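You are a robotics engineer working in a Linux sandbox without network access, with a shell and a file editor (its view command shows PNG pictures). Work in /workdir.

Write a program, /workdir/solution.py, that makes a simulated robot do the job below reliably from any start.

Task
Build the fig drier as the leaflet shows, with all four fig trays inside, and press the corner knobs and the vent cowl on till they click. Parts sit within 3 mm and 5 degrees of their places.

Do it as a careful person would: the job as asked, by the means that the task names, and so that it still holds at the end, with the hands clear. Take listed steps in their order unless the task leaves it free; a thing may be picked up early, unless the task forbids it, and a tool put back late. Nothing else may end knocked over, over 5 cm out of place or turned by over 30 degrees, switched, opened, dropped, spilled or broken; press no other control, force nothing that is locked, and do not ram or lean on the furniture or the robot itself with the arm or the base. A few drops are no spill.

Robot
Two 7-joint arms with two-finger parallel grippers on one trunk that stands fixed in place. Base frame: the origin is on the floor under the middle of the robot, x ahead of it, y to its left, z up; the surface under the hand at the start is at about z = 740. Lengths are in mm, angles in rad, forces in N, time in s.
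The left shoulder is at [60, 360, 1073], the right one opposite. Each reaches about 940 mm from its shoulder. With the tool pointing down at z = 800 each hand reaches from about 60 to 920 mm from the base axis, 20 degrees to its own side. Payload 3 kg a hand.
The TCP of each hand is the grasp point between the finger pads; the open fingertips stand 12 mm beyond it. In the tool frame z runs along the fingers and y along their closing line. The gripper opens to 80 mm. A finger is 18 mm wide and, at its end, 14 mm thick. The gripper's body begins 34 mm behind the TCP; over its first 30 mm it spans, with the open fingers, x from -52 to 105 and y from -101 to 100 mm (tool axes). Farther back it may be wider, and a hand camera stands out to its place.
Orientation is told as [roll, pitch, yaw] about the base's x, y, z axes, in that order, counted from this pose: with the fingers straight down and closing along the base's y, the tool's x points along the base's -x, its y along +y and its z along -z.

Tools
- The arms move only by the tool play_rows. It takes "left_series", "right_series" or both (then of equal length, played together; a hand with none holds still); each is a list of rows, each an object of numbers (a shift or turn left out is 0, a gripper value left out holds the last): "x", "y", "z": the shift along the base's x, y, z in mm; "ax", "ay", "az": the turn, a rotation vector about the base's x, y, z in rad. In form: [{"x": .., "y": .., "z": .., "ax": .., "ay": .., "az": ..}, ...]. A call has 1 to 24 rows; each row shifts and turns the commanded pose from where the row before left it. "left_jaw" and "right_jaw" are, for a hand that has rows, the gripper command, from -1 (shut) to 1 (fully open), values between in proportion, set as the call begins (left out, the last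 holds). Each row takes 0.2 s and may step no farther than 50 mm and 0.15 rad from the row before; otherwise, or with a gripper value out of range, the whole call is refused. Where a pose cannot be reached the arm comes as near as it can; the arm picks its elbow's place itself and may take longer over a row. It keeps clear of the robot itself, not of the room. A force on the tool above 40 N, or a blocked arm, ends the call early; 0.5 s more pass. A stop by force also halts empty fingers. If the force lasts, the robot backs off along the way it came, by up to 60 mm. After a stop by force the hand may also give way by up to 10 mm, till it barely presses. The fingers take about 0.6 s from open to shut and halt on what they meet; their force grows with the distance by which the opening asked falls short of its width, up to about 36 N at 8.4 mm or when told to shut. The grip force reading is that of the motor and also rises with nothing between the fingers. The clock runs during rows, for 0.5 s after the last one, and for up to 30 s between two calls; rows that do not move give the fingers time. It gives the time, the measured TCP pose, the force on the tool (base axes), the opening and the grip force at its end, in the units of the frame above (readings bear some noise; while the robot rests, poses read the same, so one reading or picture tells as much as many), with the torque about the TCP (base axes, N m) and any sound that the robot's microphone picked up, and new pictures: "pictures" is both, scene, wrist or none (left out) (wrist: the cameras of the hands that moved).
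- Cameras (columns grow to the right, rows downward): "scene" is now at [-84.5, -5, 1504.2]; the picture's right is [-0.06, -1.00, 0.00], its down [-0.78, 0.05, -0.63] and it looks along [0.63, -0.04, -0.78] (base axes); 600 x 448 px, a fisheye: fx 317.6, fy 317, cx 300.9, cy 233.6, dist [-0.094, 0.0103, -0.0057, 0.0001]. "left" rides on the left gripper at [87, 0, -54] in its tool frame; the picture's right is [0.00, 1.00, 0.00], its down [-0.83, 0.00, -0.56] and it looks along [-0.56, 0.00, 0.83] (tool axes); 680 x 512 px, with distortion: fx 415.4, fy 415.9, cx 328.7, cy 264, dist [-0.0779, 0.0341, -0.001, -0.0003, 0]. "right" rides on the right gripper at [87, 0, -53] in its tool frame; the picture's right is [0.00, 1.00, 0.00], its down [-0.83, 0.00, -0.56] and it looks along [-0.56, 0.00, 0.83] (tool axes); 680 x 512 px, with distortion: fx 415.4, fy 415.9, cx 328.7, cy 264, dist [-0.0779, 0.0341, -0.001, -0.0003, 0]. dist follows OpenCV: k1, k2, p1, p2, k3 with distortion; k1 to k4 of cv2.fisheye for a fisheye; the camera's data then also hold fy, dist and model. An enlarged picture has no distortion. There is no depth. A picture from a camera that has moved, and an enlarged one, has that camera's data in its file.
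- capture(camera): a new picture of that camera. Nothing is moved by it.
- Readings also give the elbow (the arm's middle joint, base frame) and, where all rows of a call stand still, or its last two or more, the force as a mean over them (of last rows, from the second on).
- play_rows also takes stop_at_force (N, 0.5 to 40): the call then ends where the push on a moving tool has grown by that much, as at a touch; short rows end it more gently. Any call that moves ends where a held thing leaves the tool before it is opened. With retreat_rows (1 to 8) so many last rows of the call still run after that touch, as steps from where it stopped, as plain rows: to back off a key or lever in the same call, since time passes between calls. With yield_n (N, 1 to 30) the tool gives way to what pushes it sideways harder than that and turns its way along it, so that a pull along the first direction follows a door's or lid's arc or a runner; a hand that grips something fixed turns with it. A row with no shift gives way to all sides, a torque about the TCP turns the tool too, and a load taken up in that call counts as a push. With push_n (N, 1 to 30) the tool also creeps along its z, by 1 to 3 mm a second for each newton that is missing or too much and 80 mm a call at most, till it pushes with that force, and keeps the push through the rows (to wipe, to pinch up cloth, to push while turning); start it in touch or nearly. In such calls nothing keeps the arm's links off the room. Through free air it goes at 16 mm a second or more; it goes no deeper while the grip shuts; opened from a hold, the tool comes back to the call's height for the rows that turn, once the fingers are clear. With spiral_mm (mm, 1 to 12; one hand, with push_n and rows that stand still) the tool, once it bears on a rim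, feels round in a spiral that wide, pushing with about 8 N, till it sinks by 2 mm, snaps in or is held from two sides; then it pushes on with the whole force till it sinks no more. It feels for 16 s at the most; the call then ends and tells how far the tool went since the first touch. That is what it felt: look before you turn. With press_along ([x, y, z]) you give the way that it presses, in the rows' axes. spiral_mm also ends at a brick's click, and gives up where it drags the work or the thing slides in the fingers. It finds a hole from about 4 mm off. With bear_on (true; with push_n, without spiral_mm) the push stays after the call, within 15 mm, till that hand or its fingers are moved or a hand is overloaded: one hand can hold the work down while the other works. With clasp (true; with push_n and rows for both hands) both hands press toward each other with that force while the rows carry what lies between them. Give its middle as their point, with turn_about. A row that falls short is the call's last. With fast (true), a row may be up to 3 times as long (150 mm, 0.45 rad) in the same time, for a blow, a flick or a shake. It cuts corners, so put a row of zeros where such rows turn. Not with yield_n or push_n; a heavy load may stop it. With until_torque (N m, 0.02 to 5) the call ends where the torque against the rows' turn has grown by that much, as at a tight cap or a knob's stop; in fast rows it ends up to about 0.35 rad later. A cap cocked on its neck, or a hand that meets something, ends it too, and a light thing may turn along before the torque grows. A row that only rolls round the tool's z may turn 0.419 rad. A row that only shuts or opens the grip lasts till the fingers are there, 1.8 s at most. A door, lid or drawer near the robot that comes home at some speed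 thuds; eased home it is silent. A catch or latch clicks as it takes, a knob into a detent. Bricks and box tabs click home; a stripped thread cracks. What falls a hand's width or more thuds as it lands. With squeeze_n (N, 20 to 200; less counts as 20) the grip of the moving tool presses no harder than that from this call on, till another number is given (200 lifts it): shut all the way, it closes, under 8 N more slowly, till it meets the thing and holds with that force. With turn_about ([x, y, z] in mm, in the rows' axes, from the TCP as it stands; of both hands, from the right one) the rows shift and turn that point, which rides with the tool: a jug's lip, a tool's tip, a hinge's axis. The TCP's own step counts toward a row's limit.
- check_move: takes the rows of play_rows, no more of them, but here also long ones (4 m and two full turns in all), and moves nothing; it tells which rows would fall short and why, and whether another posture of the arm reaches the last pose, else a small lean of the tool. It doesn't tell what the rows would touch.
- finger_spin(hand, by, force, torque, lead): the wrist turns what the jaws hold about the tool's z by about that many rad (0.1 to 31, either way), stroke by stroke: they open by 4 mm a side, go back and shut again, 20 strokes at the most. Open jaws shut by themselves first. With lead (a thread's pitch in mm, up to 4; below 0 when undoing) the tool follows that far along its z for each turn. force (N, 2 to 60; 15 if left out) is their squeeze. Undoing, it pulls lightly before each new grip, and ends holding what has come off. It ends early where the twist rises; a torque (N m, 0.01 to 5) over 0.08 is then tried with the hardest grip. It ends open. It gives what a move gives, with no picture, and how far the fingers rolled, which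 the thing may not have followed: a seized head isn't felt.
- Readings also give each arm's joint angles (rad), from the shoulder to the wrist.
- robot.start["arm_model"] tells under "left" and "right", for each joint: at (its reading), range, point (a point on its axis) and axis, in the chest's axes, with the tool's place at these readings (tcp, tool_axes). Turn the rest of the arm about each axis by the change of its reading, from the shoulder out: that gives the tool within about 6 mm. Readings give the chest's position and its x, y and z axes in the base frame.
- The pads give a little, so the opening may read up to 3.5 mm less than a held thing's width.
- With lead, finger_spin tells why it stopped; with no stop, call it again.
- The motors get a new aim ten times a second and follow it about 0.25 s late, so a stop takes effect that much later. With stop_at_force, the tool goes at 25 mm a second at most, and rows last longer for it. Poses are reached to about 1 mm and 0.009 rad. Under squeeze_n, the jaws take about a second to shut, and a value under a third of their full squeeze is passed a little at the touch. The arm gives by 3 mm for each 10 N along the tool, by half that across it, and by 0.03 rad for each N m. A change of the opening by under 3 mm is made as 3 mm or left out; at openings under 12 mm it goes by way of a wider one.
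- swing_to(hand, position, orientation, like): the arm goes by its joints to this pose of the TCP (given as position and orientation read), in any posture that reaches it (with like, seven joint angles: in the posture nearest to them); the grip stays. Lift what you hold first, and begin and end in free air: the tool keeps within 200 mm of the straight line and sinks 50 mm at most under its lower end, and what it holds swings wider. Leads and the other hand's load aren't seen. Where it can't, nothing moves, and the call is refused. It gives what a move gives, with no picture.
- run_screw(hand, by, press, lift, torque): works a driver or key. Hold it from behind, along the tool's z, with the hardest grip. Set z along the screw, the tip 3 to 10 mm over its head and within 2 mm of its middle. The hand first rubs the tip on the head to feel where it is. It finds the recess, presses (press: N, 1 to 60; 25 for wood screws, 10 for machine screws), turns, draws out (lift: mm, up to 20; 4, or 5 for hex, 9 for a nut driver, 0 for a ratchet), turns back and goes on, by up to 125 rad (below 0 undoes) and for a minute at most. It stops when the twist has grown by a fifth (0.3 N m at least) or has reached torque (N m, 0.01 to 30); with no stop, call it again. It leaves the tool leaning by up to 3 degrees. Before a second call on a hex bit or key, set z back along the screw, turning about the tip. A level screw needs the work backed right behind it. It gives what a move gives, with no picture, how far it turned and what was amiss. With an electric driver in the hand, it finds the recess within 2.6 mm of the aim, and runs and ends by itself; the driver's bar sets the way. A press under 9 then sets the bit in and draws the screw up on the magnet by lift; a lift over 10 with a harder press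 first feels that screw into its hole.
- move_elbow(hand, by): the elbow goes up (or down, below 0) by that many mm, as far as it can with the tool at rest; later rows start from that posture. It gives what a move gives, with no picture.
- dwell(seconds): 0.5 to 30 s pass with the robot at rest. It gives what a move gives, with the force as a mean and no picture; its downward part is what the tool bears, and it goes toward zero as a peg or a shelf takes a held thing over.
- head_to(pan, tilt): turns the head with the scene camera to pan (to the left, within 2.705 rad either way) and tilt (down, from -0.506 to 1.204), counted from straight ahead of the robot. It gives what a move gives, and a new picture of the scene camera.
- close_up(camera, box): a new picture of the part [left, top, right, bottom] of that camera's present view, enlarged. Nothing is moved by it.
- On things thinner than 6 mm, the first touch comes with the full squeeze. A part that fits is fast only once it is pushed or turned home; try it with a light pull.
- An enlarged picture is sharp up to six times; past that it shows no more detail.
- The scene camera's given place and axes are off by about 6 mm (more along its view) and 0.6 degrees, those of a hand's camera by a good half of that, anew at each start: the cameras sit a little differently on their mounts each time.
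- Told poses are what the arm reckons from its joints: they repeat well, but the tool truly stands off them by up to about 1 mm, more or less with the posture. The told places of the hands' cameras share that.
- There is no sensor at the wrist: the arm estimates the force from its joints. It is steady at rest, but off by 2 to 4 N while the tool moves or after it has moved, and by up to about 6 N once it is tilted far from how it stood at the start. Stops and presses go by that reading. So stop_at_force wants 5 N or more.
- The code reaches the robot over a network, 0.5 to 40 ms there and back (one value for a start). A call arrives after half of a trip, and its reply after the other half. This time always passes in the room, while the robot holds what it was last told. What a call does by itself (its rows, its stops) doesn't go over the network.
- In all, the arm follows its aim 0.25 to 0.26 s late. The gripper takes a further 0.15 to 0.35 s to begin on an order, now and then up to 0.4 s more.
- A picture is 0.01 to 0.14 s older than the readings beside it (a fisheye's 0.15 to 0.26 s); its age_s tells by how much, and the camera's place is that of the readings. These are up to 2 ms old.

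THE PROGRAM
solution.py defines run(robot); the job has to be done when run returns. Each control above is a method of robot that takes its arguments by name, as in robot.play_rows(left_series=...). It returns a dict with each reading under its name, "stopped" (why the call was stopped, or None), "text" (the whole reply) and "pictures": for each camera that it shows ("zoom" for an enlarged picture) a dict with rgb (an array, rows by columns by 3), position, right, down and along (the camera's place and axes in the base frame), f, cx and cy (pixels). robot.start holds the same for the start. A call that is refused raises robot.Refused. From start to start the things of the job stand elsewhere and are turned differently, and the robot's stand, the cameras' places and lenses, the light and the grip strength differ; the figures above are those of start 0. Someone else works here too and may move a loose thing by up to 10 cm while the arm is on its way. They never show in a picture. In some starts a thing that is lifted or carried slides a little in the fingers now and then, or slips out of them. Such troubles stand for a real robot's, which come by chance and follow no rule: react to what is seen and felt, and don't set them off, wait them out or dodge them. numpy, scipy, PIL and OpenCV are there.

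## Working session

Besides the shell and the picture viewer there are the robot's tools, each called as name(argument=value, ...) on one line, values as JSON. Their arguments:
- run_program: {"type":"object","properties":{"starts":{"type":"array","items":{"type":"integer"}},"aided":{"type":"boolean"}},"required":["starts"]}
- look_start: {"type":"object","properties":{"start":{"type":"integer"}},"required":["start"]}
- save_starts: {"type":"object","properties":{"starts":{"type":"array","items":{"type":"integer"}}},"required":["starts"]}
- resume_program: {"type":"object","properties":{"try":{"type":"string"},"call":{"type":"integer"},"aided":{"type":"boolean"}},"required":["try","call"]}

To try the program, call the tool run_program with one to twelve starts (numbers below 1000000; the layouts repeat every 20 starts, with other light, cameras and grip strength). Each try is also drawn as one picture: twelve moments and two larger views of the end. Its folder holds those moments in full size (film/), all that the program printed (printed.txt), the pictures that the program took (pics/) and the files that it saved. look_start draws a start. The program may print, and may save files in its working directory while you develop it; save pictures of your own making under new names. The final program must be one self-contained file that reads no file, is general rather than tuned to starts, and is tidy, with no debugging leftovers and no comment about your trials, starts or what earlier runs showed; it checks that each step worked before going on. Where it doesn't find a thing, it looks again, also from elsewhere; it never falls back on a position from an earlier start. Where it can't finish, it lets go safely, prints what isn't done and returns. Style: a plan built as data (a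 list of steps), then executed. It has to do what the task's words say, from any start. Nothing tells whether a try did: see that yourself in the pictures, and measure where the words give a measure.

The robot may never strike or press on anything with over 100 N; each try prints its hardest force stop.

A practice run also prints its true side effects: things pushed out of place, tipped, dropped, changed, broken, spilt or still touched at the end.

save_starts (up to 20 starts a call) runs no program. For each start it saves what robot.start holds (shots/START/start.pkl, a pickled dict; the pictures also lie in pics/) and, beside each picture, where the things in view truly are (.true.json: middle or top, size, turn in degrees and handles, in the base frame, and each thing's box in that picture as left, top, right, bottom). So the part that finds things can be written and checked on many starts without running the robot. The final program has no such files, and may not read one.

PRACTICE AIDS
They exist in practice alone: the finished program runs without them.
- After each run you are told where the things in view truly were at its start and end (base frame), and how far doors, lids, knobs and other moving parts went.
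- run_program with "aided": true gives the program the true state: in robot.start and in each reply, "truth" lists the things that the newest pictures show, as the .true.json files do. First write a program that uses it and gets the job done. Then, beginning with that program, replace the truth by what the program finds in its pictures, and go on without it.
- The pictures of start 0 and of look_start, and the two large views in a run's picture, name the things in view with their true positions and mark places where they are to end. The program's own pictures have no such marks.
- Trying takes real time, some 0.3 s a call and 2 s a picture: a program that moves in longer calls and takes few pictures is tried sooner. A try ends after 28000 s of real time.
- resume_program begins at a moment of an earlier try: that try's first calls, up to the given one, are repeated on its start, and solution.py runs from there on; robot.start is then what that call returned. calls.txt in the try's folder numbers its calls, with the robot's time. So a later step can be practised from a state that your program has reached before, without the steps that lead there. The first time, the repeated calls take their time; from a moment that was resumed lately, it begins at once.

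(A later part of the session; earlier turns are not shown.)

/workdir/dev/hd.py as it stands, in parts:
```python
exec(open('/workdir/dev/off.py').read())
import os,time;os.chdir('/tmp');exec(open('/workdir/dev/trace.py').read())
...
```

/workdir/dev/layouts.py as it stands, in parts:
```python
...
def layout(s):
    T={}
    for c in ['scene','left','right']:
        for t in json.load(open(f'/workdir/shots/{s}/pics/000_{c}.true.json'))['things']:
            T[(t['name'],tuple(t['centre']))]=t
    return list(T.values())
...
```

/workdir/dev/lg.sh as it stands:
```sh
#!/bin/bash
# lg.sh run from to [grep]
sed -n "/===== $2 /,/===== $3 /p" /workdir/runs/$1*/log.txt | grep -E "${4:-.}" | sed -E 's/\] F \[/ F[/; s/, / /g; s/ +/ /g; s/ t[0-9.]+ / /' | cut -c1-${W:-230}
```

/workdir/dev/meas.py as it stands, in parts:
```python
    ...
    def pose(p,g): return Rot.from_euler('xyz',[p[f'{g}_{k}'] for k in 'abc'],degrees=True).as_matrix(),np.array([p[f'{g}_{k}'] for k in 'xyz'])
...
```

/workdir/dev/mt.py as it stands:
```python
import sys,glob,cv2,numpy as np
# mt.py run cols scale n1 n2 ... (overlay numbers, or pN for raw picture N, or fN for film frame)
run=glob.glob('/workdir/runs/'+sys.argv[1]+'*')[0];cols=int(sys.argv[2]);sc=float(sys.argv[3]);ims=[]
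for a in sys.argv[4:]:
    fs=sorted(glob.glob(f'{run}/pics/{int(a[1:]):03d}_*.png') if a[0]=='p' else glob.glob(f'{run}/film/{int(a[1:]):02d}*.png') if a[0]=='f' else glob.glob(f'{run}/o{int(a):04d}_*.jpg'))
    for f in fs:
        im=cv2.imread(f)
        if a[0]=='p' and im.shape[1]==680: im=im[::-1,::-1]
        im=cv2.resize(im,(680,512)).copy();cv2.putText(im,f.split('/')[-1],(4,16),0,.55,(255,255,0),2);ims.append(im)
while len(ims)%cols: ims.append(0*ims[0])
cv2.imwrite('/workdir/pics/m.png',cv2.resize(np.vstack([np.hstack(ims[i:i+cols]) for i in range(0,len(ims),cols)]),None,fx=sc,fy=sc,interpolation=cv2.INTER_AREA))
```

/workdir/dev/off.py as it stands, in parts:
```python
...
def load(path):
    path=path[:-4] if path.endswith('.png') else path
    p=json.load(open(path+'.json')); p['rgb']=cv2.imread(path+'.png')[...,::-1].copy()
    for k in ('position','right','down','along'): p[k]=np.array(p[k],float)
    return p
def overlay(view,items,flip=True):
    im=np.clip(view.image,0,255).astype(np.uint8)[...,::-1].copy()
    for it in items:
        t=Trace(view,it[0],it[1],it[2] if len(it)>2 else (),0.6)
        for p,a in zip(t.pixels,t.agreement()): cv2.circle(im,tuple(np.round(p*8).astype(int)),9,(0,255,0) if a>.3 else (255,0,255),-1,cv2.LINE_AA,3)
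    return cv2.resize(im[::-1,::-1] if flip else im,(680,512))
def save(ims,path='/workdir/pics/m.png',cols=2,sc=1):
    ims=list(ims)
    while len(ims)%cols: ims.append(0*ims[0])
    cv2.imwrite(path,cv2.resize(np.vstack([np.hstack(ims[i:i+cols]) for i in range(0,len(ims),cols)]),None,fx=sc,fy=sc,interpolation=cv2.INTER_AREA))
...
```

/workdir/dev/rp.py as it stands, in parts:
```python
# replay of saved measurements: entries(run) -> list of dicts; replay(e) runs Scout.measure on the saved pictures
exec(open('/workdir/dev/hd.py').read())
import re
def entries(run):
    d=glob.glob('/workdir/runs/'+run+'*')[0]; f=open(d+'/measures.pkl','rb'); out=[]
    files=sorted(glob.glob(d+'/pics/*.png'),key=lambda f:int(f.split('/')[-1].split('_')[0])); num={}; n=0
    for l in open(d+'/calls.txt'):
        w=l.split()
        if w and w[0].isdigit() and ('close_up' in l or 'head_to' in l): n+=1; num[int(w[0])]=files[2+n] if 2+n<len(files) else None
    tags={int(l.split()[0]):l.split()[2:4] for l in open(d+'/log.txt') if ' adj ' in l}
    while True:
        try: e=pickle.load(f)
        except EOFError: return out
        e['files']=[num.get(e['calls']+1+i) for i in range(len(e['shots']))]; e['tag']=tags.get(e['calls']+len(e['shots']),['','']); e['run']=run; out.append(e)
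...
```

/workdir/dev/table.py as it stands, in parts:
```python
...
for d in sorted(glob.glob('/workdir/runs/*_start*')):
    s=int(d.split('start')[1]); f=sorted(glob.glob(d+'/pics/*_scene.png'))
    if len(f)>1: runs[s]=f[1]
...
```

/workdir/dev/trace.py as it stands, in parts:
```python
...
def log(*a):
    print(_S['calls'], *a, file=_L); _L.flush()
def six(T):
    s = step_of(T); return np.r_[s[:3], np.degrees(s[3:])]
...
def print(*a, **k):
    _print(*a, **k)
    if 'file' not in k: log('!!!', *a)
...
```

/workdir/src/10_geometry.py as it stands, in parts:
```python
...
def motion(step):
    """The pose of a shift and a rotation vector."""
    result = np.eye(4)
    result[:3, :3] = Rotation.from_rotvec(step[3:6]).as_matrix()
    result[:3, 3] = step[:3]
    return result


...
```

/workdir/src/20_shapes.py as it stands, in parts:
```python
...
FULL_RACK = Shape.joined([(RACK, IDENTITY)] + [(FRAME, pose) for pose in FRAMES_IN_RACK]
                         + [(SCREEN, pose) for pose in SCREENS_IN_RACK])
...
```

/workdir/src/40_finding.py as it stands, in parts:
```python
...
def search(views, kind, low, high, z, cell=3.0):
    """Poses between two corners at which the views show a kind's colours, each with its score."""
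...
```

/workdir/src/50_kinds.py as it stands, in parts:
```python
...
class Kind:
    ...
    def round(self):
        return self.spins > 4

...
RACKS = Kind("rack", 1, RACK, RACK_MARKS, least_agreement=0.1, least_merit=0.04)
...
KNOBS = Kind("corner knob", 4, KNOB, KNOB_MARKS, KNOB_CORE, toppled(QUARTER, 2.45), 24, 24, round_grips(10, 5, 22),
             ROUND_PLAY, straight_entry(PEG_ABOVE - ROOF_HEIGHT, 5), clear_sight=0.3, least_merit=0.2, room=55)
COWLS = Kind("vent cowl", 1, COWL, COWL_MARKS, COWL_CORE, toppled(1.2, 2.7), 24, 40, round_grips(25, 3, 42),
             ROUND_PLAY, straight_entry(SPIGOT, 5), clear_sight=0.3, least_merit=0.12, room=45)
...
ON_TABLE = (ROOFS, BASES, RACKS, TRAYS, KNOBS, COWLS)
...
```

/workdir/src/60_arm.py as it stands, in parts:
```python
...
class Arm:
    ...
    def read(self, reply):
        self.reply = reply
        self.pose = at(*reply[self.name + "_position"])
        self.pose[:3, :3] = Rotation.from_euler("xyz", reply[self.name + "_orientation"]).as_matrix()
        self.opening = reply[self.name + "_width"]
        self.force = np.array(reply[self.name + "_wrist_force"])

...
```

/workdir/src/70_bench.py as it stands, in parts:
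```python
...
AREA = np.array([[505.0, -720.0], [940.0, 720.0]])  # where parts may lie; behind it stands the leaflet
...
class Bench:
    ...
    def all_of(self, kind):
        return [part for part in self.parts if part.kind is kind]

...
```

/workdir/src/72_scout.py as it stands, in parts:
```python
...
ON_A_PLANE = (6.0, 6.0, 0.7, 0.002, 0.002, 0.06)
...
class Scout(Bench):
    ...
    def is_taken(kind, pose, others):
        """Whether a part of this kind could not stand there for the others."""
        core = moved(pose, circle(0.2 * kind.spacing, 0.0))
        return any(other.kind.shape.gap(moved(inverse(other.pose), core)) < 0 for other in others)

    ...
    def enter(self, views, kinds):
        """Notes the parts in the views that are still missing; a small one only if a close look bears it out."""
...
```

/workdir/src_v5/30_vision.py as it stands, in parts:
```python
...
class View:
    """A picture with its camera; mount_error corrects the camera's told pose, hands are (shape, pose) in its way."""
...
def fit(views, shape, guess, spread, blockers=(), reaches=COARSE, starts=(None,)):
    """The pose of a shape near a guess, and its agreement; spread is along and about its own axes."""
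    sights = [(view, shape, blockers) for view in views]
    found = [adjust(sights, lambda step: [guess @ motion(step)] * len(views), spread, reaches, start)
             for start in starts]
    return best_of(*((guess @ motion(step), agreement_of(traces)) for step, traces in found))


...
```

View /workdir/pics/m.png

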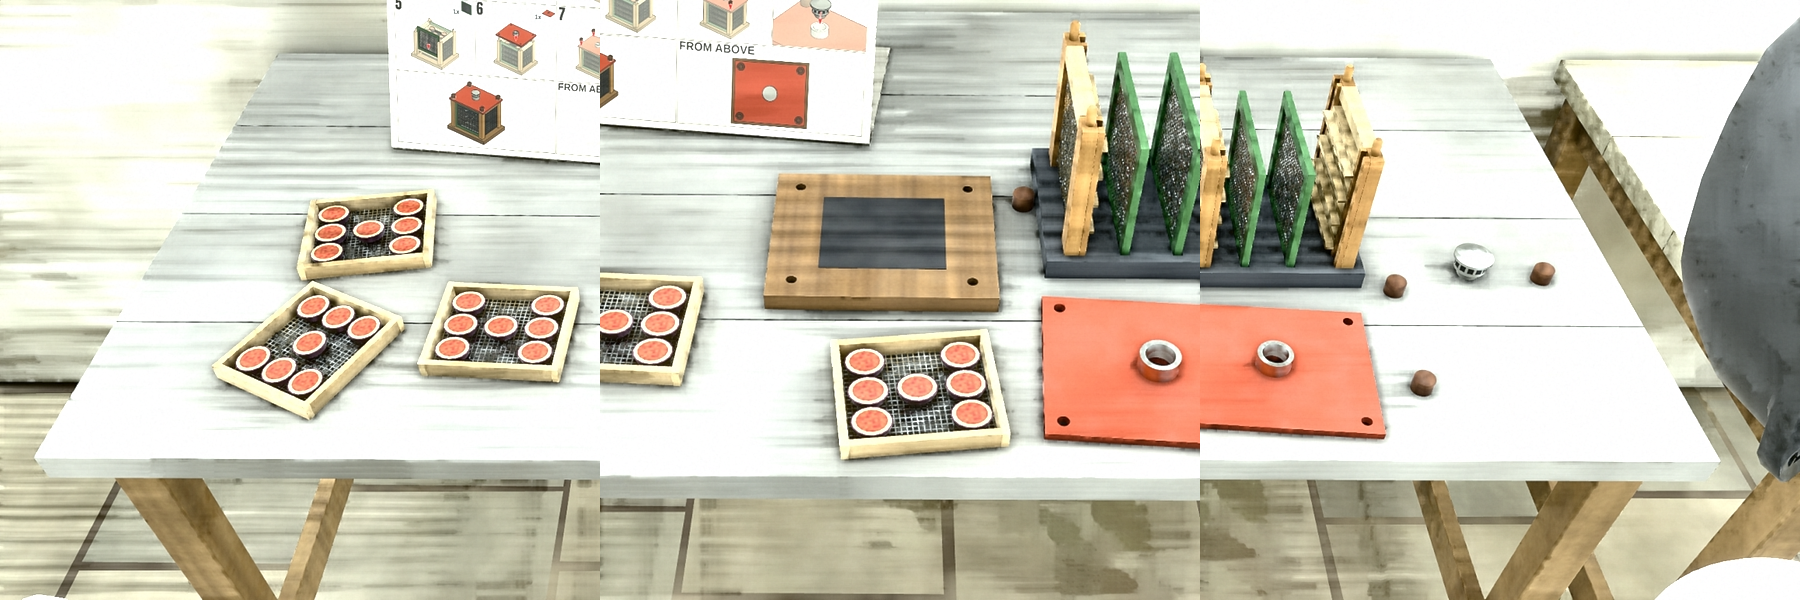

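```bash
cd /workdir && ls dev runs | tr '\n' ' '; cat dev/off.py; cat dev/trace.py
```

```text
dev: base0.py c1.py cal.pkl cw.py e1.py exp.py f1.py hd.py k1.py kin.py km.py layouts.py lc.sh lg.sh m1.py m2.py m3.py map.py meas.py mk.sh mont.py mt.py mx.sh n1.py n2.py n3.py names.py o1.py o2.py o3.py off.py r1.py r2.py r3.py r4.py rp.py sub.py sum.sh table.py trace.py x_pinch.py  runs: 002_start1 003_start0 004_start0 005_start0 006_start0 007_start0 007_start1 007_start10 007_start12 007_start17 007_start9 008_start10 009_start0 010_start0 011_start0 012_start0 013_start0 014_start0 015_start0 015_start1 015_start2 015_start3 015_start4 015_start5 015_start6 015_start7 016_start5 017_start2 017_start8 018_start8 019_start8 020_start8 021_start8 022_start10 022_start11 022_start12 022_start13 022_start2 022_start9 023_start13 024_start13 025_start13 026_start13 027_start13 028_start10 028_start12 028_start14 028_start2 028_start9 029_start14 030_start10 031_start10 032_start10 033_start10 033_start12 033_start15 033_start16 033_start9 034_start0 034_start13 034_start17 034_start18 034_start19 034_start9 035_start9 036_start20 036_start21 036_start22 036_start23 036_start24 036_start25 036_start26 036_start27 036_start28 036_start29 036_start31 036_start32 037_start24 037_start25 037_start31 037_start32 037_start33 037_start34 037_start35 037_start36 037_start37 037_start38 037_start39 import glob,json,sys
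for f in sorted(glob.glob('/workdir/src/*.py')): exec(compile(open(f).read(),f,'exec'))
np.set_printoptions(precision=2,suppress=True,linewidth=170)
def load(path):
    path=path[:-4] if path.endswith('.png') else path
    p=json.load(open(path+'.json')); p['rgb']=cv2.imread(path+'.png')[...,::-1].copy()
    for k in ('position','right','down','along'): p[k]=np.array(p[k],float)
    return p
def overlay(view,items,flip=True):
    im=np.clip(view.image,0,255).astype(np.uint8)[...,::-1].copy()
    for it in items:
        t=Trace(view,it[0],it[1],it[2] if len(it)>2 else (),0.6)
        for p,a in zip(t.pixels,t.agreement()): cv2.circle(im,tuple(np.round(p*8).astype(int)),9,(0,255,0) if a>.3 else (255,0,255),-1,cv2.LINE_AA,3)
    return cv2.resize(im[::-1,::-1] if flip else im,(680,512))
def save(ims,path='/workdir/pics/m.png',cols=2,sc=1):
    ims=list(ims)
    while len(ims)%cols: ims.append(0*ims[0])
    cv2.imwrite(path,cv2.resize(np.vstack([np.hstack(ims[i:i+cols]) for i in range(0,len(ims),cols)]),None,fx=sc,fy=sc,interpolation=cv2.INTER_AREA))
def six(T): return np.r_[T[:3,3],np.degrees(Rotation.from_matrix(T[:3,:3]).as_rotvec())]


# ======================= development tracer (never part of the final program)
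import pickle, os, sys, traceback, time as _time
np.set_printoptions(precision=2, suppress=True, linewidth=200)
_L = open('log.txt', 'w')
_S = dict(calls=0, pics=0, truth={}, last=None, builder=None)
def log(*a):
    print(_S['calls'], *a, file=_L); _L.flush()
def six(T):
    s = step_of(T); return np.r_[s[:3], np.degrees(s[3:])]
def who(n=2, k=2):
    f = sys._getframe(n); out = []
    while f and len(out) < k:
        if f.f_code.co_name not in ('play', 'move', 'call', '<lambda>', 'wrapped_', '<listcomp>', 'fit', '_fit', '<genexpr>', 'go', 'lift'): out.append(f.f_code.co_name)
        f = f.f_back
    return '<'.join(out)
class Spy:
    def __init__(s, r): s.r = r; s.start = r.start; s.Refused = r.Refused
    def __getattr__(s, name):
        def call(**k):
            r = getattr(s.r, name)(**k); _S['calls'] += 1
            if r.get('truth'): _S['last'] = r['truth']
            if name != 'play_rows' and r.get('heard'): log(name, 'HEARD', r['heard'])
            if name in ('move_elbow', 'swing_to'): log(name, k['hand'][0], f"t{r['clock']}", r[k['hand'] + '_position'], r[k['hand'] + '_elbow'], r[k['hand'] + '_joint angles'], r['stopped'] or '')
            if name == 'check_move' and 'fall short' in r['text']: log('check', list(k)[0][0], r['text'][:400].replace('\n', ' | '))
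            if name == 'close_up': _S.setdefault('shots', []).append({k: v for k, v in r['pictures']['zoom'].items() if k != 'rgb'})
            if name == 'play_rows':
                h = 'left' if 'left_series' in k else 'right'; rows = k[h + '_series']
                d = np.array([sum(q.get(c, 0) for q in rows) for c in 'xyz'])
                extra = [l for l in r['text'].split('\n') if l.split(':')[0] not in r] + ([('HEARD', r['heard'])] if r.get('heard') else [])
                log(who(), h[0], f"t{r['clock']}", len(rows), np.round(d, 1), '->', r[h + '_position'], r[h + '_orientation'], 'F', r[h + '_wrist_force'], 'w', r[h + '_width'], ('STOP ' + ('touch ' + r['stopped'][11:17] if 'as much as was asked' in r['stopped'] else r['stopped'][:200])) if r['stopped'] else '', extra or '')
            return r
        return call
def draw(sights, poses, tag):
    ims = {}
    for (view, shape, blockers), pose in zip(sights, poses):
        im = ims.setdefault(id(view), np.ascontiguousarray(np.asarray(view.picture['rgb'], np.uint8)[..., ::-1])); t = Trace(view, shape, pose, blockers, 0.6)
        for p, a in zip(t.pixels, t.agreement()): cv2.circle(im, tuple(np.round(p * 8).astype(int)), 7, (0, 255, 0) if a > .3 else (255, 0, 255), -1, cv2.LINE_AA, 3)
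    for i, im in enumerate(ims.values()): cv2.imwrite(f"o{_S['calls']:04d}_{tag}{i}.jpg", im[::-1, ::-1] if im.shape[1] == 680 else im, [cv2.IMWRITE_JPEG_QUALITY, 85])
_adjust, _fit0 = adjust, fit
def name_of(shape): return next((k for k, v in globals().items() if v is shape and k.isupper()), 'DRIER')
def near_truth(shape, pose):
    n = {'BASE': 'drier base', 'DRIER': 'drier base', 'ROOF': 'drier roof', 'TRAY': 'fig tray', 'KNOB': 'corner knob', 'COWL': 'vent cowl', 'FRAME': 'side frame', 'SCREEN': 'fly screen'}.get(name_of(shape))
    T = [t for t in _S['last'] or [] if t['name'] == n]
    if not T: return ''
    c = moved(pose, (6.5, 0, 0)) if n == 'side frame' else pose[:3, 3]
    t = min(T, key=lambda t: np.linalg.norm(c - (*t['centre'][:2], t['foot_top_z'][0])))
    return f"true {t['centre'][:2]} z{t['foot_top_z'][0]} yaw{t['yaw']} tilt{t['tilt']}"
def _fit(views, shape, guess, spread, blockers=(), reaches=COARSE, starts=(None,)):
    pose, q = _fit0(views, shape, guess, spread, blockers, reaches, starts)
    w = who(1, 2)
    if _S.get('fits') is not None: _S['fits'].append((pose, q))
    elif 'enter' not in w and 'locate' not in w and 'scan' not in w:
        log('  fit', w, name_of(shape), f'q={q:.2f}', fmt(six(pose)), 'd', fmt(six(inverse(guess) @ pose)), near_truth(shape, pose))
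        if len(views) == 1 and 'calibrate' not in w: draw([(views[0], shape, blockers)], [pose], name_of(shape))
    return pose, q
fmt = lambda v: '[' + ' '.join(f'{x:.1f}' for x in v) + ']'
def report(w, sights, place, u, tr, n=1):
    k = 1 if len(sights) > 1 else 0; P = place(u); U = u.reshape(-1, 6) * [1, 1, 1, 57.3, 57.3, 57.3]
    log('  adj', w, name_of(sights[k][1]), f'n{n} q', ' '.join(f'{agreement_of([t]):.2f}' for t in tr), *map(fmt, U[:2]), 'at', fmt(six(P[k])), *(['rel', fmt(six(inverse(P[0]) @ P[1]))] if k else []), near_truth(sights[k][1], P[k]))
    draw(sights, P, 'm_' + name_of(sights[k][1]))
def adjust_(sights, place, spread, reaches=COARSE, start=None):
    u, tr = _adjust(sights, place, spread, reaches, start)
    w = sys._getframe(1).f_code.co_name
    if w == 'attempt':
        P = place(u); _S.setdefault('attempts', []).append((sights, lambda u, P=P: P, u, tr))
    elif w not in ('fit', '<listcomp>'): report(who(2, 1), sights, place, u, tr)
    return u, tr
fit, adjust = _fit, adjust_
_KINDS = {k.name: k for k in (*ON_TABLE, FRAMES, SCREENS)}
_GRIPS = {id(g): (k.name, i) for k in _KINDS.values() for i, g in enumerate(k.grips)}
import io
class Pk(pickle.Pickler):
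    def persistent_id(s, x):
        if isinstance(x, Kind): return ('kind', x.name)
        if isinstance(x, Grip) and id(x) in _GRIPS: return ('grip', *_GRIPS[id(x)])
        if isinstance(x, Spy): return ('robot',)
        if isinstance(x, View): return ('view', {**x.picture, 'rgb': None})
        if isinstance(x, dict) and 'pictures' in x: return ('reply', {k: v for k, v in x.items() if k != 'pictures'})
        if isinstance(x, type) and x.__name__ in ('Part', 'Arm', 'Builder', 'Grip'): return ('cls', x.__name__)
class Un(pickle.Unpickler):
    def persistent_load(s, p):
        if p[0] == 'kind': return _KINDS[p[1]]
        if p[0] == 'grip': return _KINDS[p[1]].grips[p[2]]
        if p[0] == 'robot': return s.robot
        if p[0] == 'view': return View({**p[1], 'rgb': np.zeros((512, 680, 3), np.uint8)})
        return p[1] if p[0] == 'reply' else globals()[p[1]]
def frozen(x):
    f = io.BytesIO(); Pk(f).dump(x); return f.getvalue()
def thawed(data, robot=None):
    u = Un(io.BytesIO(data)); u.robot = robot; return u.load()
def dump(b, number, name=None): open(name or f'state{number:02d}.pkl', 'wb').write(frozen((b, number, _S['calls'])))
_measure = Scout.measure
def measure(self, arm, part):
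    st = dict(state=frozen((self, arm, part)), calls=_S['calls']); _S['shots'] = st['shots'] = []
    _S['attempts'] = A = []; out = None; w = who(2, 1)
    try:
        out = _measure(self, arm, part); return out
    finally:
        if A:
            key = (lambda a: -agreement_of(a[3][1::2])) if out is None else (lambda a: np.abs(inverse(a[1](0)[0]) @ a[1](0)[1] - out).sum())
            report(w, *min(A, key=key), n=len(A))
        st['truth'] = _S['last']; pickle.dump(st, open('measures.pkl', 'ab')); _S['shots'] = []
Scout.measure = measure
def pack(views): return [dict(pic={**v.picture, 'rgb': cv2.imencode('.png', np.asarray(v.picture['rgb'], np.uint8))[1]}, err=inverse(v.told) @ v.pose, hands=[(s.boxes, p) for s, p in v.hands]) for v in views]
def unpack(L): return [View({**d['pic'], 'rgb': cv2.imdecode(d['pic']['rgb'], 1)}, d['err'], [(Shape(meshes=s), p) for s, p in d['hands']]) for d in L]
_around, _inspect, _recover = Scout.views_around, Scout.inspect, Scout.recover
def views_around(self, point, radius):
    c = _S['calls']; views = _S['views'] = _around(self, point, radius); f = sys._getframe(1)
    pickle.dump(dict(state=frozen((self, f.f_locals['part'])), views=pack(views), point=point, guess=f.f_locals.get('guess'), truth=_S['last']), open(f"{'hunt' if radius > 250 else 'insp'}{_S['calls']:04d}.pkl", 'wb'))
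    log('  views', f.f_code.co_name, len(views), 'from call', c, fmt(point)); return views
def inspect(self, part, guesses):
    _S['fits'] = F = []; t = _time.time(); ok = _inspect(self, part, guesses); _S['fits'] = None
    F.sort(key=lambda r: -r[1]); k = part.kind
    log('!!! inspect', k.name, ok, 'q', fmt([100 * r[1] for r in F[:4]]), 'mid', fmt(moved(F[0][0], k.middle)), 'tilt %.0f' % np.degrees(tilt_of(part.pose if ok else F[0][0])), near_truth(k.shape, at(*moved(F[0][0], k.middle))), f'{_time.time() - t:.0f}s')
    draw([(v, k.shape, self.blockers(part, F[0][0])) for v in _S['views']], [F[0][0]] * 9, 'insp')
    return ok
def recover(self, part):
    dump(self, _S['step'], f"lost{_S['calls']:04d}.pkl"); _recover(self, part); dump(self, _S['step'], f"found{_S['calls']:04d}.pkl")
Scout.views_around, Scout.inspect, Scout.recover = views_around, inspect, recover
_close, _play = Handler.close_on, Arm.play
def close_on(self, arm, part, grip):
    log('  grip', arm.name, part.kind.name, _GRIPS.get(id(grip), (0, 'rough'))[1], 'pinch' * grip.pinch, 'tilt %.2f' % tilt_of(part.pose @ grip.pose))
    first = not part.stray; _close(self, arm, part, grip)
    if DROPS and first and _S['rng'].random() < DROPS.get(part.kind.name.split()[1], 0) and _S.setdefault('drops', 0) < DROPS['most']:
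        _S['drop'] = int(_S['rng'].integers(*DROPS['rows']))
def play(self, rows, **options):
    n = _S.get('drop')
    if n is None or not self.load: _S['drop'] = n if self.mate.load else None; return _play(self, rows, **options)
    if n >= len(rows) or options: _S['drop'] = max(0, n - len(rows)); return _play(self, rows, **options)
    _S['drop'] = None; _S['drops'] += 1
    if n: _play(self, rows[:n])
    log('!!! harness opens the jaws', self.load.kind.name, fmt(self.held()[:3, 3]))
    self.read(self.robot.play_rows(**{self.name + '_series': rows[n:n + 2], self.name + '_jaw': (self.grip.width + 12) / 40 - 1}))
    self.read(self.robot.dwell(seconds=1.0)); self.load.lost = True
    raise Setback(f"the {self.let_go().kind.name} was dropped by the harness")
Handler.close_on, Arm.play = close_on, play
def restore(robot, path):
    b, number, _S['calls'] = thawed(open(path, 'rb').read(), robot); return b, number
_locate = Scout.locate
def locate(self, arm, holder):
    old = holder.pose; _S['fits'] = F = []
    try: _locate(self, arm, holder)
    finally: _S['fits'] = None; log('  locate', holder.kind.name, fmt([100 * r[1] for r in F]), fmt(six(holder.pose)), 'd', fmt(six(inverse(old) @ holder.pose)))
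Scout.locate = locate
_print = print
def print(*a, **k):
    _print(*a, **k)
    if 'file' not in k: log('!!!', *a)
def run(robot):
    robot = Spy(robot); t0 = _time.time()
    _S['rng'] = np.random.default_rng(int(np.asarray(robot.start['pictures']['left']['rgb']).sum() if 'left' in robot.start.get('pictures', {}) else 0) + SEED)
    builder, first = restore(robot, RESUME) if RESUME else (Builder(robot), 0)
    try:
        for number, step in list(enumerate(PLAN))[first:]:
            _S['step'] = number; dump(builder, number); log('=====', number, step[0], f'{_time.time() - t0:.0f}s')
            if number >= STOP: break
            ok = carry_out(builder, *step)
            if number in (0, 3):
                for p in builder.parts: log('   part', p.kind.name, six(p.pose)[[0, 1, 2, 5]], near_truth(p.kind.shape, p.pose))
                log('   mounts', six(builder.left.mount_error), six(builder.right.mount_error), six(builder.head_error))
            if not ok:
                print('FAILED at', number, step[0]); break
        else: print('built')
    except Exception:
        print(traceback.format_exc()[-900:])
```

```bash
cd /workdir && cat dev/layouts.py | head -30; ls shots | tr '\n' ' '; for r in runs/0{15,22,28,33,34,36,37}_*; do echo -n "$(basename $r):$(ls $r/pics | grep -c scene.png):$(ls $r | grep -c state04) "; done
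```

```text
import json,numpy as np,cv2
def layout(s):
    T={}
    for c in ['scene','left','right']:
        for t in json.load(open(f'/workdir/shots/{s}/pics/000_{c}.true.json'))['things']:
            T[(t['name'],tuple(t['centre']))]=t
    return list(T.values())
if __name__=='__main__':
    k=0.27
    tiles=[]
    for s in range(20):
        im=np.full((170,360,3),255,np.uint8)
        P=lambda x,y:(int((680-y)*k),int((1050-x)*k))
        for sy in (360,-360): cv2.circle(im,P(60,sy),int(800*k),(200,200,255),1)
        for t in layout(s):
            a=np.radians(t['yaw']);R=np.array([[np.cos(a),-np.sin(a)],[np.sin(a),np.cos(a)]])
            c=np.array([[1,1],[1,-1],[-1,-1],[-1,1]])*np.array(t['size'][:2])/2@R.T+t['centre'][:2]
            col={'drier base':(0,80,160),'drier roof':(0,0,255),'fig tray':(0,160,200),'fly screen':(0,160,0)}.get(t['name'],(0,0,0))
            cv2.polylines(im,[np.array([P(*p) for p in c])],True,col,1)
        cv2.putText(im,str(s),(3,14),0,0.5,(0,0,0),1);cv2.rectangle(im,(0,0),(359,169),(128,128,128))
        tiles.append(im)
    cv2.imwrite('/workdir/pics/m.png',np.vstack([np.hstack(tiles[i:i+4]) for i in range(0,20,4)]))
0 1 10 11 12 13 14 15 16 17 18 19 2 3 4 5 6 7 8 9 015_start0:16:1 015_start1:3:1 015_start2:3:1 015_start3:3:1 015_start4:16:1 015_start5:28:1 015_start6:3:1 015_start7:6:1 022_start10:3:1 022_start11:3:1 022_start12:3:1 022_start13:3:1 022_start2:3:1 022_start9:3:1 028_start10:3:1 028_start12:3:1 028_start14:3:1 028_start2:3:1 028_start9:3:1 033_start10:3:1 033_start12:3:1 033_start15:3:1 033_start16:3:1 033_start9:3:1 034_start0:3:1 034_start13:3:1 034_start17:3:1 034_start18:3:1 034_start19:3:1 034_start9:3:1 036_start20:3:1 036_start21:3:1 036_start22:3:1 036_start23:3:1 036_start24:3:1 036_start25:3:1 036_start26:3:1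 036_start27:3:1 036_start28:3:1 036_start29:3:1 036_start31:3:1 036_start32:3:1 037_start24:3:1 037_start25:3:1 037_start31:3:1 037_start32:3:1 037_start33:3:1 037_start34:3:1 037_start35:3:1 037_start36:3:1 037_start37:3:1 037_start38:3:1 037_start39:3:1 
```

```bash
cd /workdir && cat > dev/hv.py <<'E'
# head views of the stock survey for every start seen so far, with the true layout
exec(open('/workdir/dev/off.py').read())
import os,re
sys.path.insert(0,'/workdir/dev');from layouts import layout
def dataset():
    D={}
    for r in sorted(glob.glob('/workdir/runs/0*')):
        s=int(r.split('start')[1]); sc=sorted(glob.glob(r+'/pics/*_scene.png'))
        if len(sc)<3 or not os.path.exists(r+'/log.txt'): continue
        m=[l for l in open(r+'/log.txt') if 'mounts' in l]
        if len(m)<2: continue
        v=np.array(re.findall(r'\[([^\]]*)\]',m[1])[2].split(),float); n=int(sc[2].split('/')[-1][:3])
        if os.path.exists(f'{r}/pics/{n+3:03d}_zoom.png'): D[s]=([f'{r}/pics/{n+i:03d}_zoom' for i in (1,2,3)],motion(np.r_[v[:3],np.radians(v[3:])]))
    return dict(sorted(D.items()))
def changed(p,gain):
    return {**p,'rgb':np.clip(p['rgb']*np.array(gain),0,255).astype(np.uint8)}
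class Fake(Scout):
    def __init__(s): s.parts=[];s.table_z=740.0
    def visit(s,*a): return True
    def nearer_arm(s,p): return None
if __name__=='__main__':
    gain=eval(sys.argv[1]); only=[int(a) for a in sys.argv[2:]]
    for s,(fs,err) in dataset().items():
        if only and s not in only: continue
        views=[View(changed(load(f),gain),err) for f in fs]; b=Fake(); b.enter(views,ON_TABLE); T=layout(s%20); out=[]
        for k in ON_TABLE:
            P=[p.pose[:2,3] for p in b.all_of(k)]
            if k is RACKS: tr=[np.mean([t['centre'][:2] for t in T if t['name']=='fly screen'],0)]
            else: tr=[t['centre'][:2] for t in T if t['name']==k.name]
            e=[min(np.linalg.norm(p-t) for t in tr) for p in P]
            good=sum(x<15 for x in e)
            if good<k.count or len(e)>good: out.append(f'{k.name} {good}/{k.count} false{len(e)-good}')
            elif max(e)>6: out.append(f'({k.name} {max(e):.0f}mm)')
        im=views[1].image; print(s,'median',np.median(im[200:450].reshape(-1,3),0),'; '.join(out),flush=True)
E
export OMP_NUM_THREADS=1; time python3 dev/hv.py 1.0
```

```text
0 median [111.68  93.86  74.41] corner knob 3/4 false0; (vent cowl 8mm)
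1 median [142.97 113.7  107.7 ] corner knob 3/4 false1; (vent cowl 9mm)
2 median [123.25  96.74  81.06] (vent cowl 6mm)
3 median [116.49  84.38  59.12] corner knob 3/4 false0; (vent cowl 8mm)
4 median [158.51 137.63 129.01] 
5 median [151.1  120.64  99.38] (vent cowl 10mm)
6 median [139.84 103.66  83.95] rack 0/1 false0; (vent cowl 9mm)
7 median [127.05  82.63  58.24] (vent cowl 10mm)
8 median [162.26 130.28 109.77] (vent cowl 8mm)
9 median [198.02 130.7  108.54] (vent cowl 9mm)
10 median [144.14  88.5   51.72] (vent cowl 7mm)
11 median [138.26  88.23  61.42] (vent cowl 7mm)
12 median [162.17 120.63  93.95] corner knob 3/4 false1
13 median [146.71 112.61  93.28] (vent cowl 10mm)
14 median [152.45 100.36  70.9 ] (rack 7mm); (vent cowl 9mm)
15 median [148.44 104.93  77.37] 
16 median [152.91 110.27  84.53] corner knob 3/4 false1; (vent cowl 9mm)
17 median [157.65 107.58  75.72] rack 0/1 false0; (vent cowl 8mm)
18 median [135.93  93.01  68.26] (vent cowl 10mm)
19 median [160.02 127.43  94.93] (vent cowl 11mm)
20 median [154.97 122.25  96.03] corner knob 3/4 false0; (vent cowl 10mm)
21 median [173.31 146.26 135.02] corner knob 3/4 false1
22 median [161.37 125.77 107.72] (corner knob 8mm); (vent cowl 10mm)
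23 median [113.    75.44  49.41] corner knob 3/4 false0; (vent cowl 8mm)
24 median [147.7  129.45 123.09] (vent cowl 7mm)
25 median [143.41 111.21  77.15] (corner knob 9mm)
26 median [123.92  85.97  51.06] rack 0/1 false1; (vent cowl 7mm)
27 median [148.9  108.07  88.84] (vent cowl 10mm)
28 median [173.84 122.24  99.24] 
29 median [138.51  92.11  73.12] vent cowl 0/1 false1
31 median [166.97  99.11  57.88] 
32 median [221.46 168.5  133.45] fig tray 2/4 false0; corner knob 3/4 false1; (vent cowl 9mm)
33 median [162.27 106.91  71.56] (vent cowl 8mm)
34 median [177.87 124.56  90.1 ] (rack 9mm); (vent cowl 10mm)
35 median [129.47  92.69  67.74] (vent cowl 10mm)
36 median [130.35  94.62  61.85] corner knob 3/4 false1; (vent cowl 8mm)
37 median [156.75 107.59  79.03] (vent cowl 8mm)
38 median [147.33 104.49  79.02] (corner knob 13mm)
39 median [141.68 119.32  96.81] (vent cowl 10mm)
real	5m1.168s
user	4m56.928s
sys	0m3.079s
```

```bash
cd /workdir && export OMP_NUM_THREADS=1; cat > /tmp/a.py <<'E'
exec(open('/workdir/dev/hv.py').read().split("if __name__")[0])
D=dataset();ims=[]
for s,k in ((26,RACKS),(6,RACKS),(17,RACKS),(12,KNOBS),(36,KNOBS),(29,COWLS)):
    fs,err=D[s];views=[View(load(f),err) for f in fs];b=Fake();b.enter(views,ON_TABLE)
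    T=layout(s%20);print(s,[ (t['name'][:6],t['centre'][:2]) for t in T if t['name'] in(k.name,'fly screen')])
    shape=FULL_RACK if k is RACKS else k.shape
    for g,a in search(views,k,*AREA,740.0):
        starts=[(0, shift, 0, 0, 0, 0) for shift in (-20, -10, 0, 10, 20)] if k is RACKS else (None,)
        p,q=fit(views,shape,g,ON_A_PLANE,starts=starts)
        if not b.is_taken(k,g,[o for o in b.parts if o.kind is not k and not (k is RACKS and o.holder)]):print('   ',six(g)[[0,1,5]],round(a,2),six(p)[[0,1,5]],round(q,2))
    ims.append(overlay(views[2],[(shape,p.pose) for p in b.all_of(k)],False))
save(ims,cols=3,sc=0.8)
E
python3 /tmp/a.py; grep -h "part rack" runs/036_start26/log.txt runs/015_start6/log.txt runs/034_start17/log.txt
```

```text
26 [('fly sc', [835.0, -130.0]), ('fly sc', [835.0, -180.0])]
    [ 774.43 -153.     85.  ] 0.35 [ 794.86 -153.39   85.63] 0.31
6 [('fly sc', [835.0, -130.0]), ('fly sc', [835.0, -180.0])]
17 [('fly sc', [835.0, -130.0]), ('fly sc', [835.0, -180.0])]
12 [('fly sc', [835.0, -230.0]), ('fly sc', [835.0, -280.0]), ('corner', [601.0, -389.0]), ('corner', [764.0, -563.0]), ('corner', [742.0, -394.0])]
    [ 600.24 -387.31  150.06] 0.98 [ 601.58 -388.02  150.06] 0.79
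    [ 740.53 -393.25  154.17] 0.98 [ 742.25 -393.44  154.17] 0.79
    [ 761.63 -560.99  146.08] 0.98 [ 763.32 -562.46  146.09] 0.77
    [ 699.93 -699.    137.89] 0.37 [ 695.96 -694.72  137.89] 0.25
    [ 654.86 -699.    136.18] 0.37 [ 652.08 -694.81  136.18] 0.29
    [ 853.97 -142.66  171.17] 0.37 [ 855.44 -141.84  171.17] 0.85
    [ 782.04 -698.4   140.76] 0.36 [ 780.81 -694.49  140.76] 0.27
    [ 750.71 -698.43  139.71] 0.36 [ 748.32 -694.85  139.71] 0.24
    [ 728.22 -699.    138.91] 0.35 [ 723.44 -694.88  138.91] 0.21
36 [('fly sc', [835.0, -130.0]), ('fly sc', [835.0, -180.0]), ('corner', [662.0, -367.0]), ('corner', [534.0, 6.0]), ('corner', [585.0, -303.0])]
    [ 583.63 -300.52  155.76] 0.98 [ 584.72 -301.15  155.76] 0.75
    [ 659.38 -363.23  153.96] 0.98 [ 660.96 -364.18  153.96] 0.74
    [ 899.68 -317.72  162.08] 0.86 [ 901.52 -318.13  162.08] 0.74
    [ 533.03    7.79 -179.38] 0.8 [ 534.77    7.34 -179.38] 0.75
    [ 894.41 -549.58  150.68] 0.44 [ 888.82 -546.44  150.68] 0.3
    [ 668.63 -602.18  141.37] 0.31 [ 671.46 -602.45  141.37] 0.19
    [ 745.55 -604.03  143.96] 0.31 [ 743.84 -602.41  143.96] 0.23
    [ 887.   -606.    148.04] 0.31 [ 885.16 -602.8   148.04] 0.23
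    [ 847.25 -605.14  147.  ] 0.31 [ 846.3  -603.31  147.  ] 0.23
    [ 782.66 -604.31  145.13] 0.3 [ 779.55 -602.42  145.13] 0.17
29 [('fly sc', [835.0, -230.0]), ('fly sc', [835.0, -280.0]), ('vent c', [891.0, -473.0])]
    [ 878.22 -469.41  153.97] 0.82 [ 875.27 -469.71  153.97] 0.42
    [ 603.49  661.83 -135.82] 0.68 [ 601.36  660.33 -135.82] 0.24
    [ 672.56  658.99 -138.7 ] 0.56 [ 674.3   657.91 -138.7 ] 0.2
    [ 933.21 -494.58  154.04] 0.5 [ 931.13 -492.35  154.04] 0.13
    [ 865.     93.45 -174.25] 0.44 [ 866.14   96.05 -174.25] 0.27
    [ 505.    376.77 -147.07] 0.4 [ 508.76  378.02 -147.07] 0.26
    [ 506.62  417.62 -144.42] 0.37 [ 509.56  415.62 -144.42] 0.22
6    part rack [ 829.7  -147.05  733.04   90.48] 
58    part rack [ 836.01 -156.22  739.17   90.1 ] 
46    part rack [ 836.65 -158.3   739.56   92.11] 
6    part rack [ 833.37 -147.04  730.25   90.47] 
58    part rack [ 835.   -155.82  738.76   90.  ] 
```

```bash
cd /workdir && dev/lg.sh 037_start32 4 5 'fit|grip|!!!' | cut -c1-190 | head -30; grep -h "fit sight" runs/037_*/log.txt runs/036_*/log.txt | awk '{print $4, $5}' | sed 's/q=//' | sort -k1,1 -k2,2n | awk '{a[$1]=a[$1]" "$2; n[$1]++} END{for(k in a){split(a[k],v," "); print k,n[k],"low:",v[1],v[2],v[3],v[4],v[5],v[6],v[7],v[8],"median",v[int(n[k]/2)]}}'; ls runs/037_start32/o009* runs/037_start32/o013*
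```

```text
95 fit candidates<visit BASE q=0.94 [791.4 0.5 740.2 0.0 -0.1 89.1] d [-0.1 0.0 0.8 -0.0 -0.0 -0.3] true [792.0 -1.0] z740.0 yaw-91.0 tilt0
97 fit candidates<visit TRAY q=0.52 [594.2 -36.7 739.3 0.0 0.0 95.9] d [-1.3 0.9 -0.2 0.0 0.0 0.9] true [594.0 -31.0] z740.0 yaw-84.0 tilt0
130 !!! inspect fig tray True q [47.2 46.8 25.7 25.4] mid [593.4 -30.4 748.4] tilt 0 true [594.0 -31.0] z740.0 yaw-84.0 tilt0 29s
133 fit candidates<visit BASE q=0.92 [791.2 -0.1 741.1 -0.0 -0.1 89.1] d [-0.4 1.2 1.7 -0.1 -0.0 -0.7] true [792.0 -1.0] z740.0 yaw-91.0 tilt0
137 grip left fig tray 1 tilt 0.00
138 fit sight<close_on TRAY q=0.23 [593.5 -29.5 740.1 -0.2 -0.2 96.3] d [0.8 -0.1 0.7 0.0 0.0 0.2] true [598.0 12.0] z740.0 yaw-84.0 tilt0
139 !!! clear a place to build at: the fig tray is not where it was
170 !!! inspect fig tray True q [43.1 42.6 30.3 26.9] mid [600.6 51.4 749.6] tilt 0 true [601.0 50.0] z740.0 yaw-79.0 tilt0 23s
173 fit candidates<visit BASE q=0.94 [790.9 0.2 738.6 0.1 -0.0 89.5] d [-0.3 -0.3 -0.8 0.0 -0.0 -0.5] true [792.0 -1.0] z740.0 yaw-91.0 tilt0
177 grip left fig tray 1 tilt 0.01
178 fit sight<close_on TRAY q=0.60 [600.3 51.1 740.1 -0.4 -0.1 100.2] d [-0.2 0.5 -0.5 0.2 0.1 -0.3] true [601.0 50.0] z740.0 yaw-79.0 tilt0
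196 fit candidates<visit BASE q=0.92 [791.5 0.8 741.0 0.0 -0.1 89.2] d [-0.3 0.3 1.6 -0.0 -0.1 -0.5] true [792.0 -1.0] z740.0 yaw-91.0 tilt0
ROOF 24 low: 0.78 0.82 0.82 0.82 0.84 0.85 0.85 0.86 median 0.89
FRAME 77 low: 0.24 0.24 0.32 0.33 0.63 0.64 0.67 0.67 median 0.78
KNOB 107 low: 0.07 0.10 0.40 0.55 0.58 0.63 0.63 0.63 median 0.72
TRAY 107 low: 0.16 0.23 0.44 0.47 0.55 0.56 0.58 0.58 median 0.65
SCREEN 47 low: 0.66 0.69 0.69 0.70 0.74 0.75 0.76 0.76 median 0.80
COWL 21 low: 0.13 0.17 0.77 0.78 0.79 0.80 0.80 0.81 median 0.81
runs/037_start32/o0095_BASE0.jpg
runs/037_start32/o0097_TRAY0.jpg
runs/037_start32/o0130_insp0.jpg
runs/037_start32/o0130_insp1.jpg
runs/037_start32/o0130_insp2.jpg
runs/037_start32/o0130_insp3.jpg
runs/037_start32/o0130_insp4.jpg
runs/037_start32/o0130_insp5.jpg
runs/037_start32/o0130_insp6.jpg
runs/037_start32/o0133_BASE0.jpg
runs/037_start32/o0138_TRAY0.jpg
```

```bash
cd /workdir && python3 dev/mt.py 037_start32 3 0.6 95 97 130
```

```text
(no output)
```

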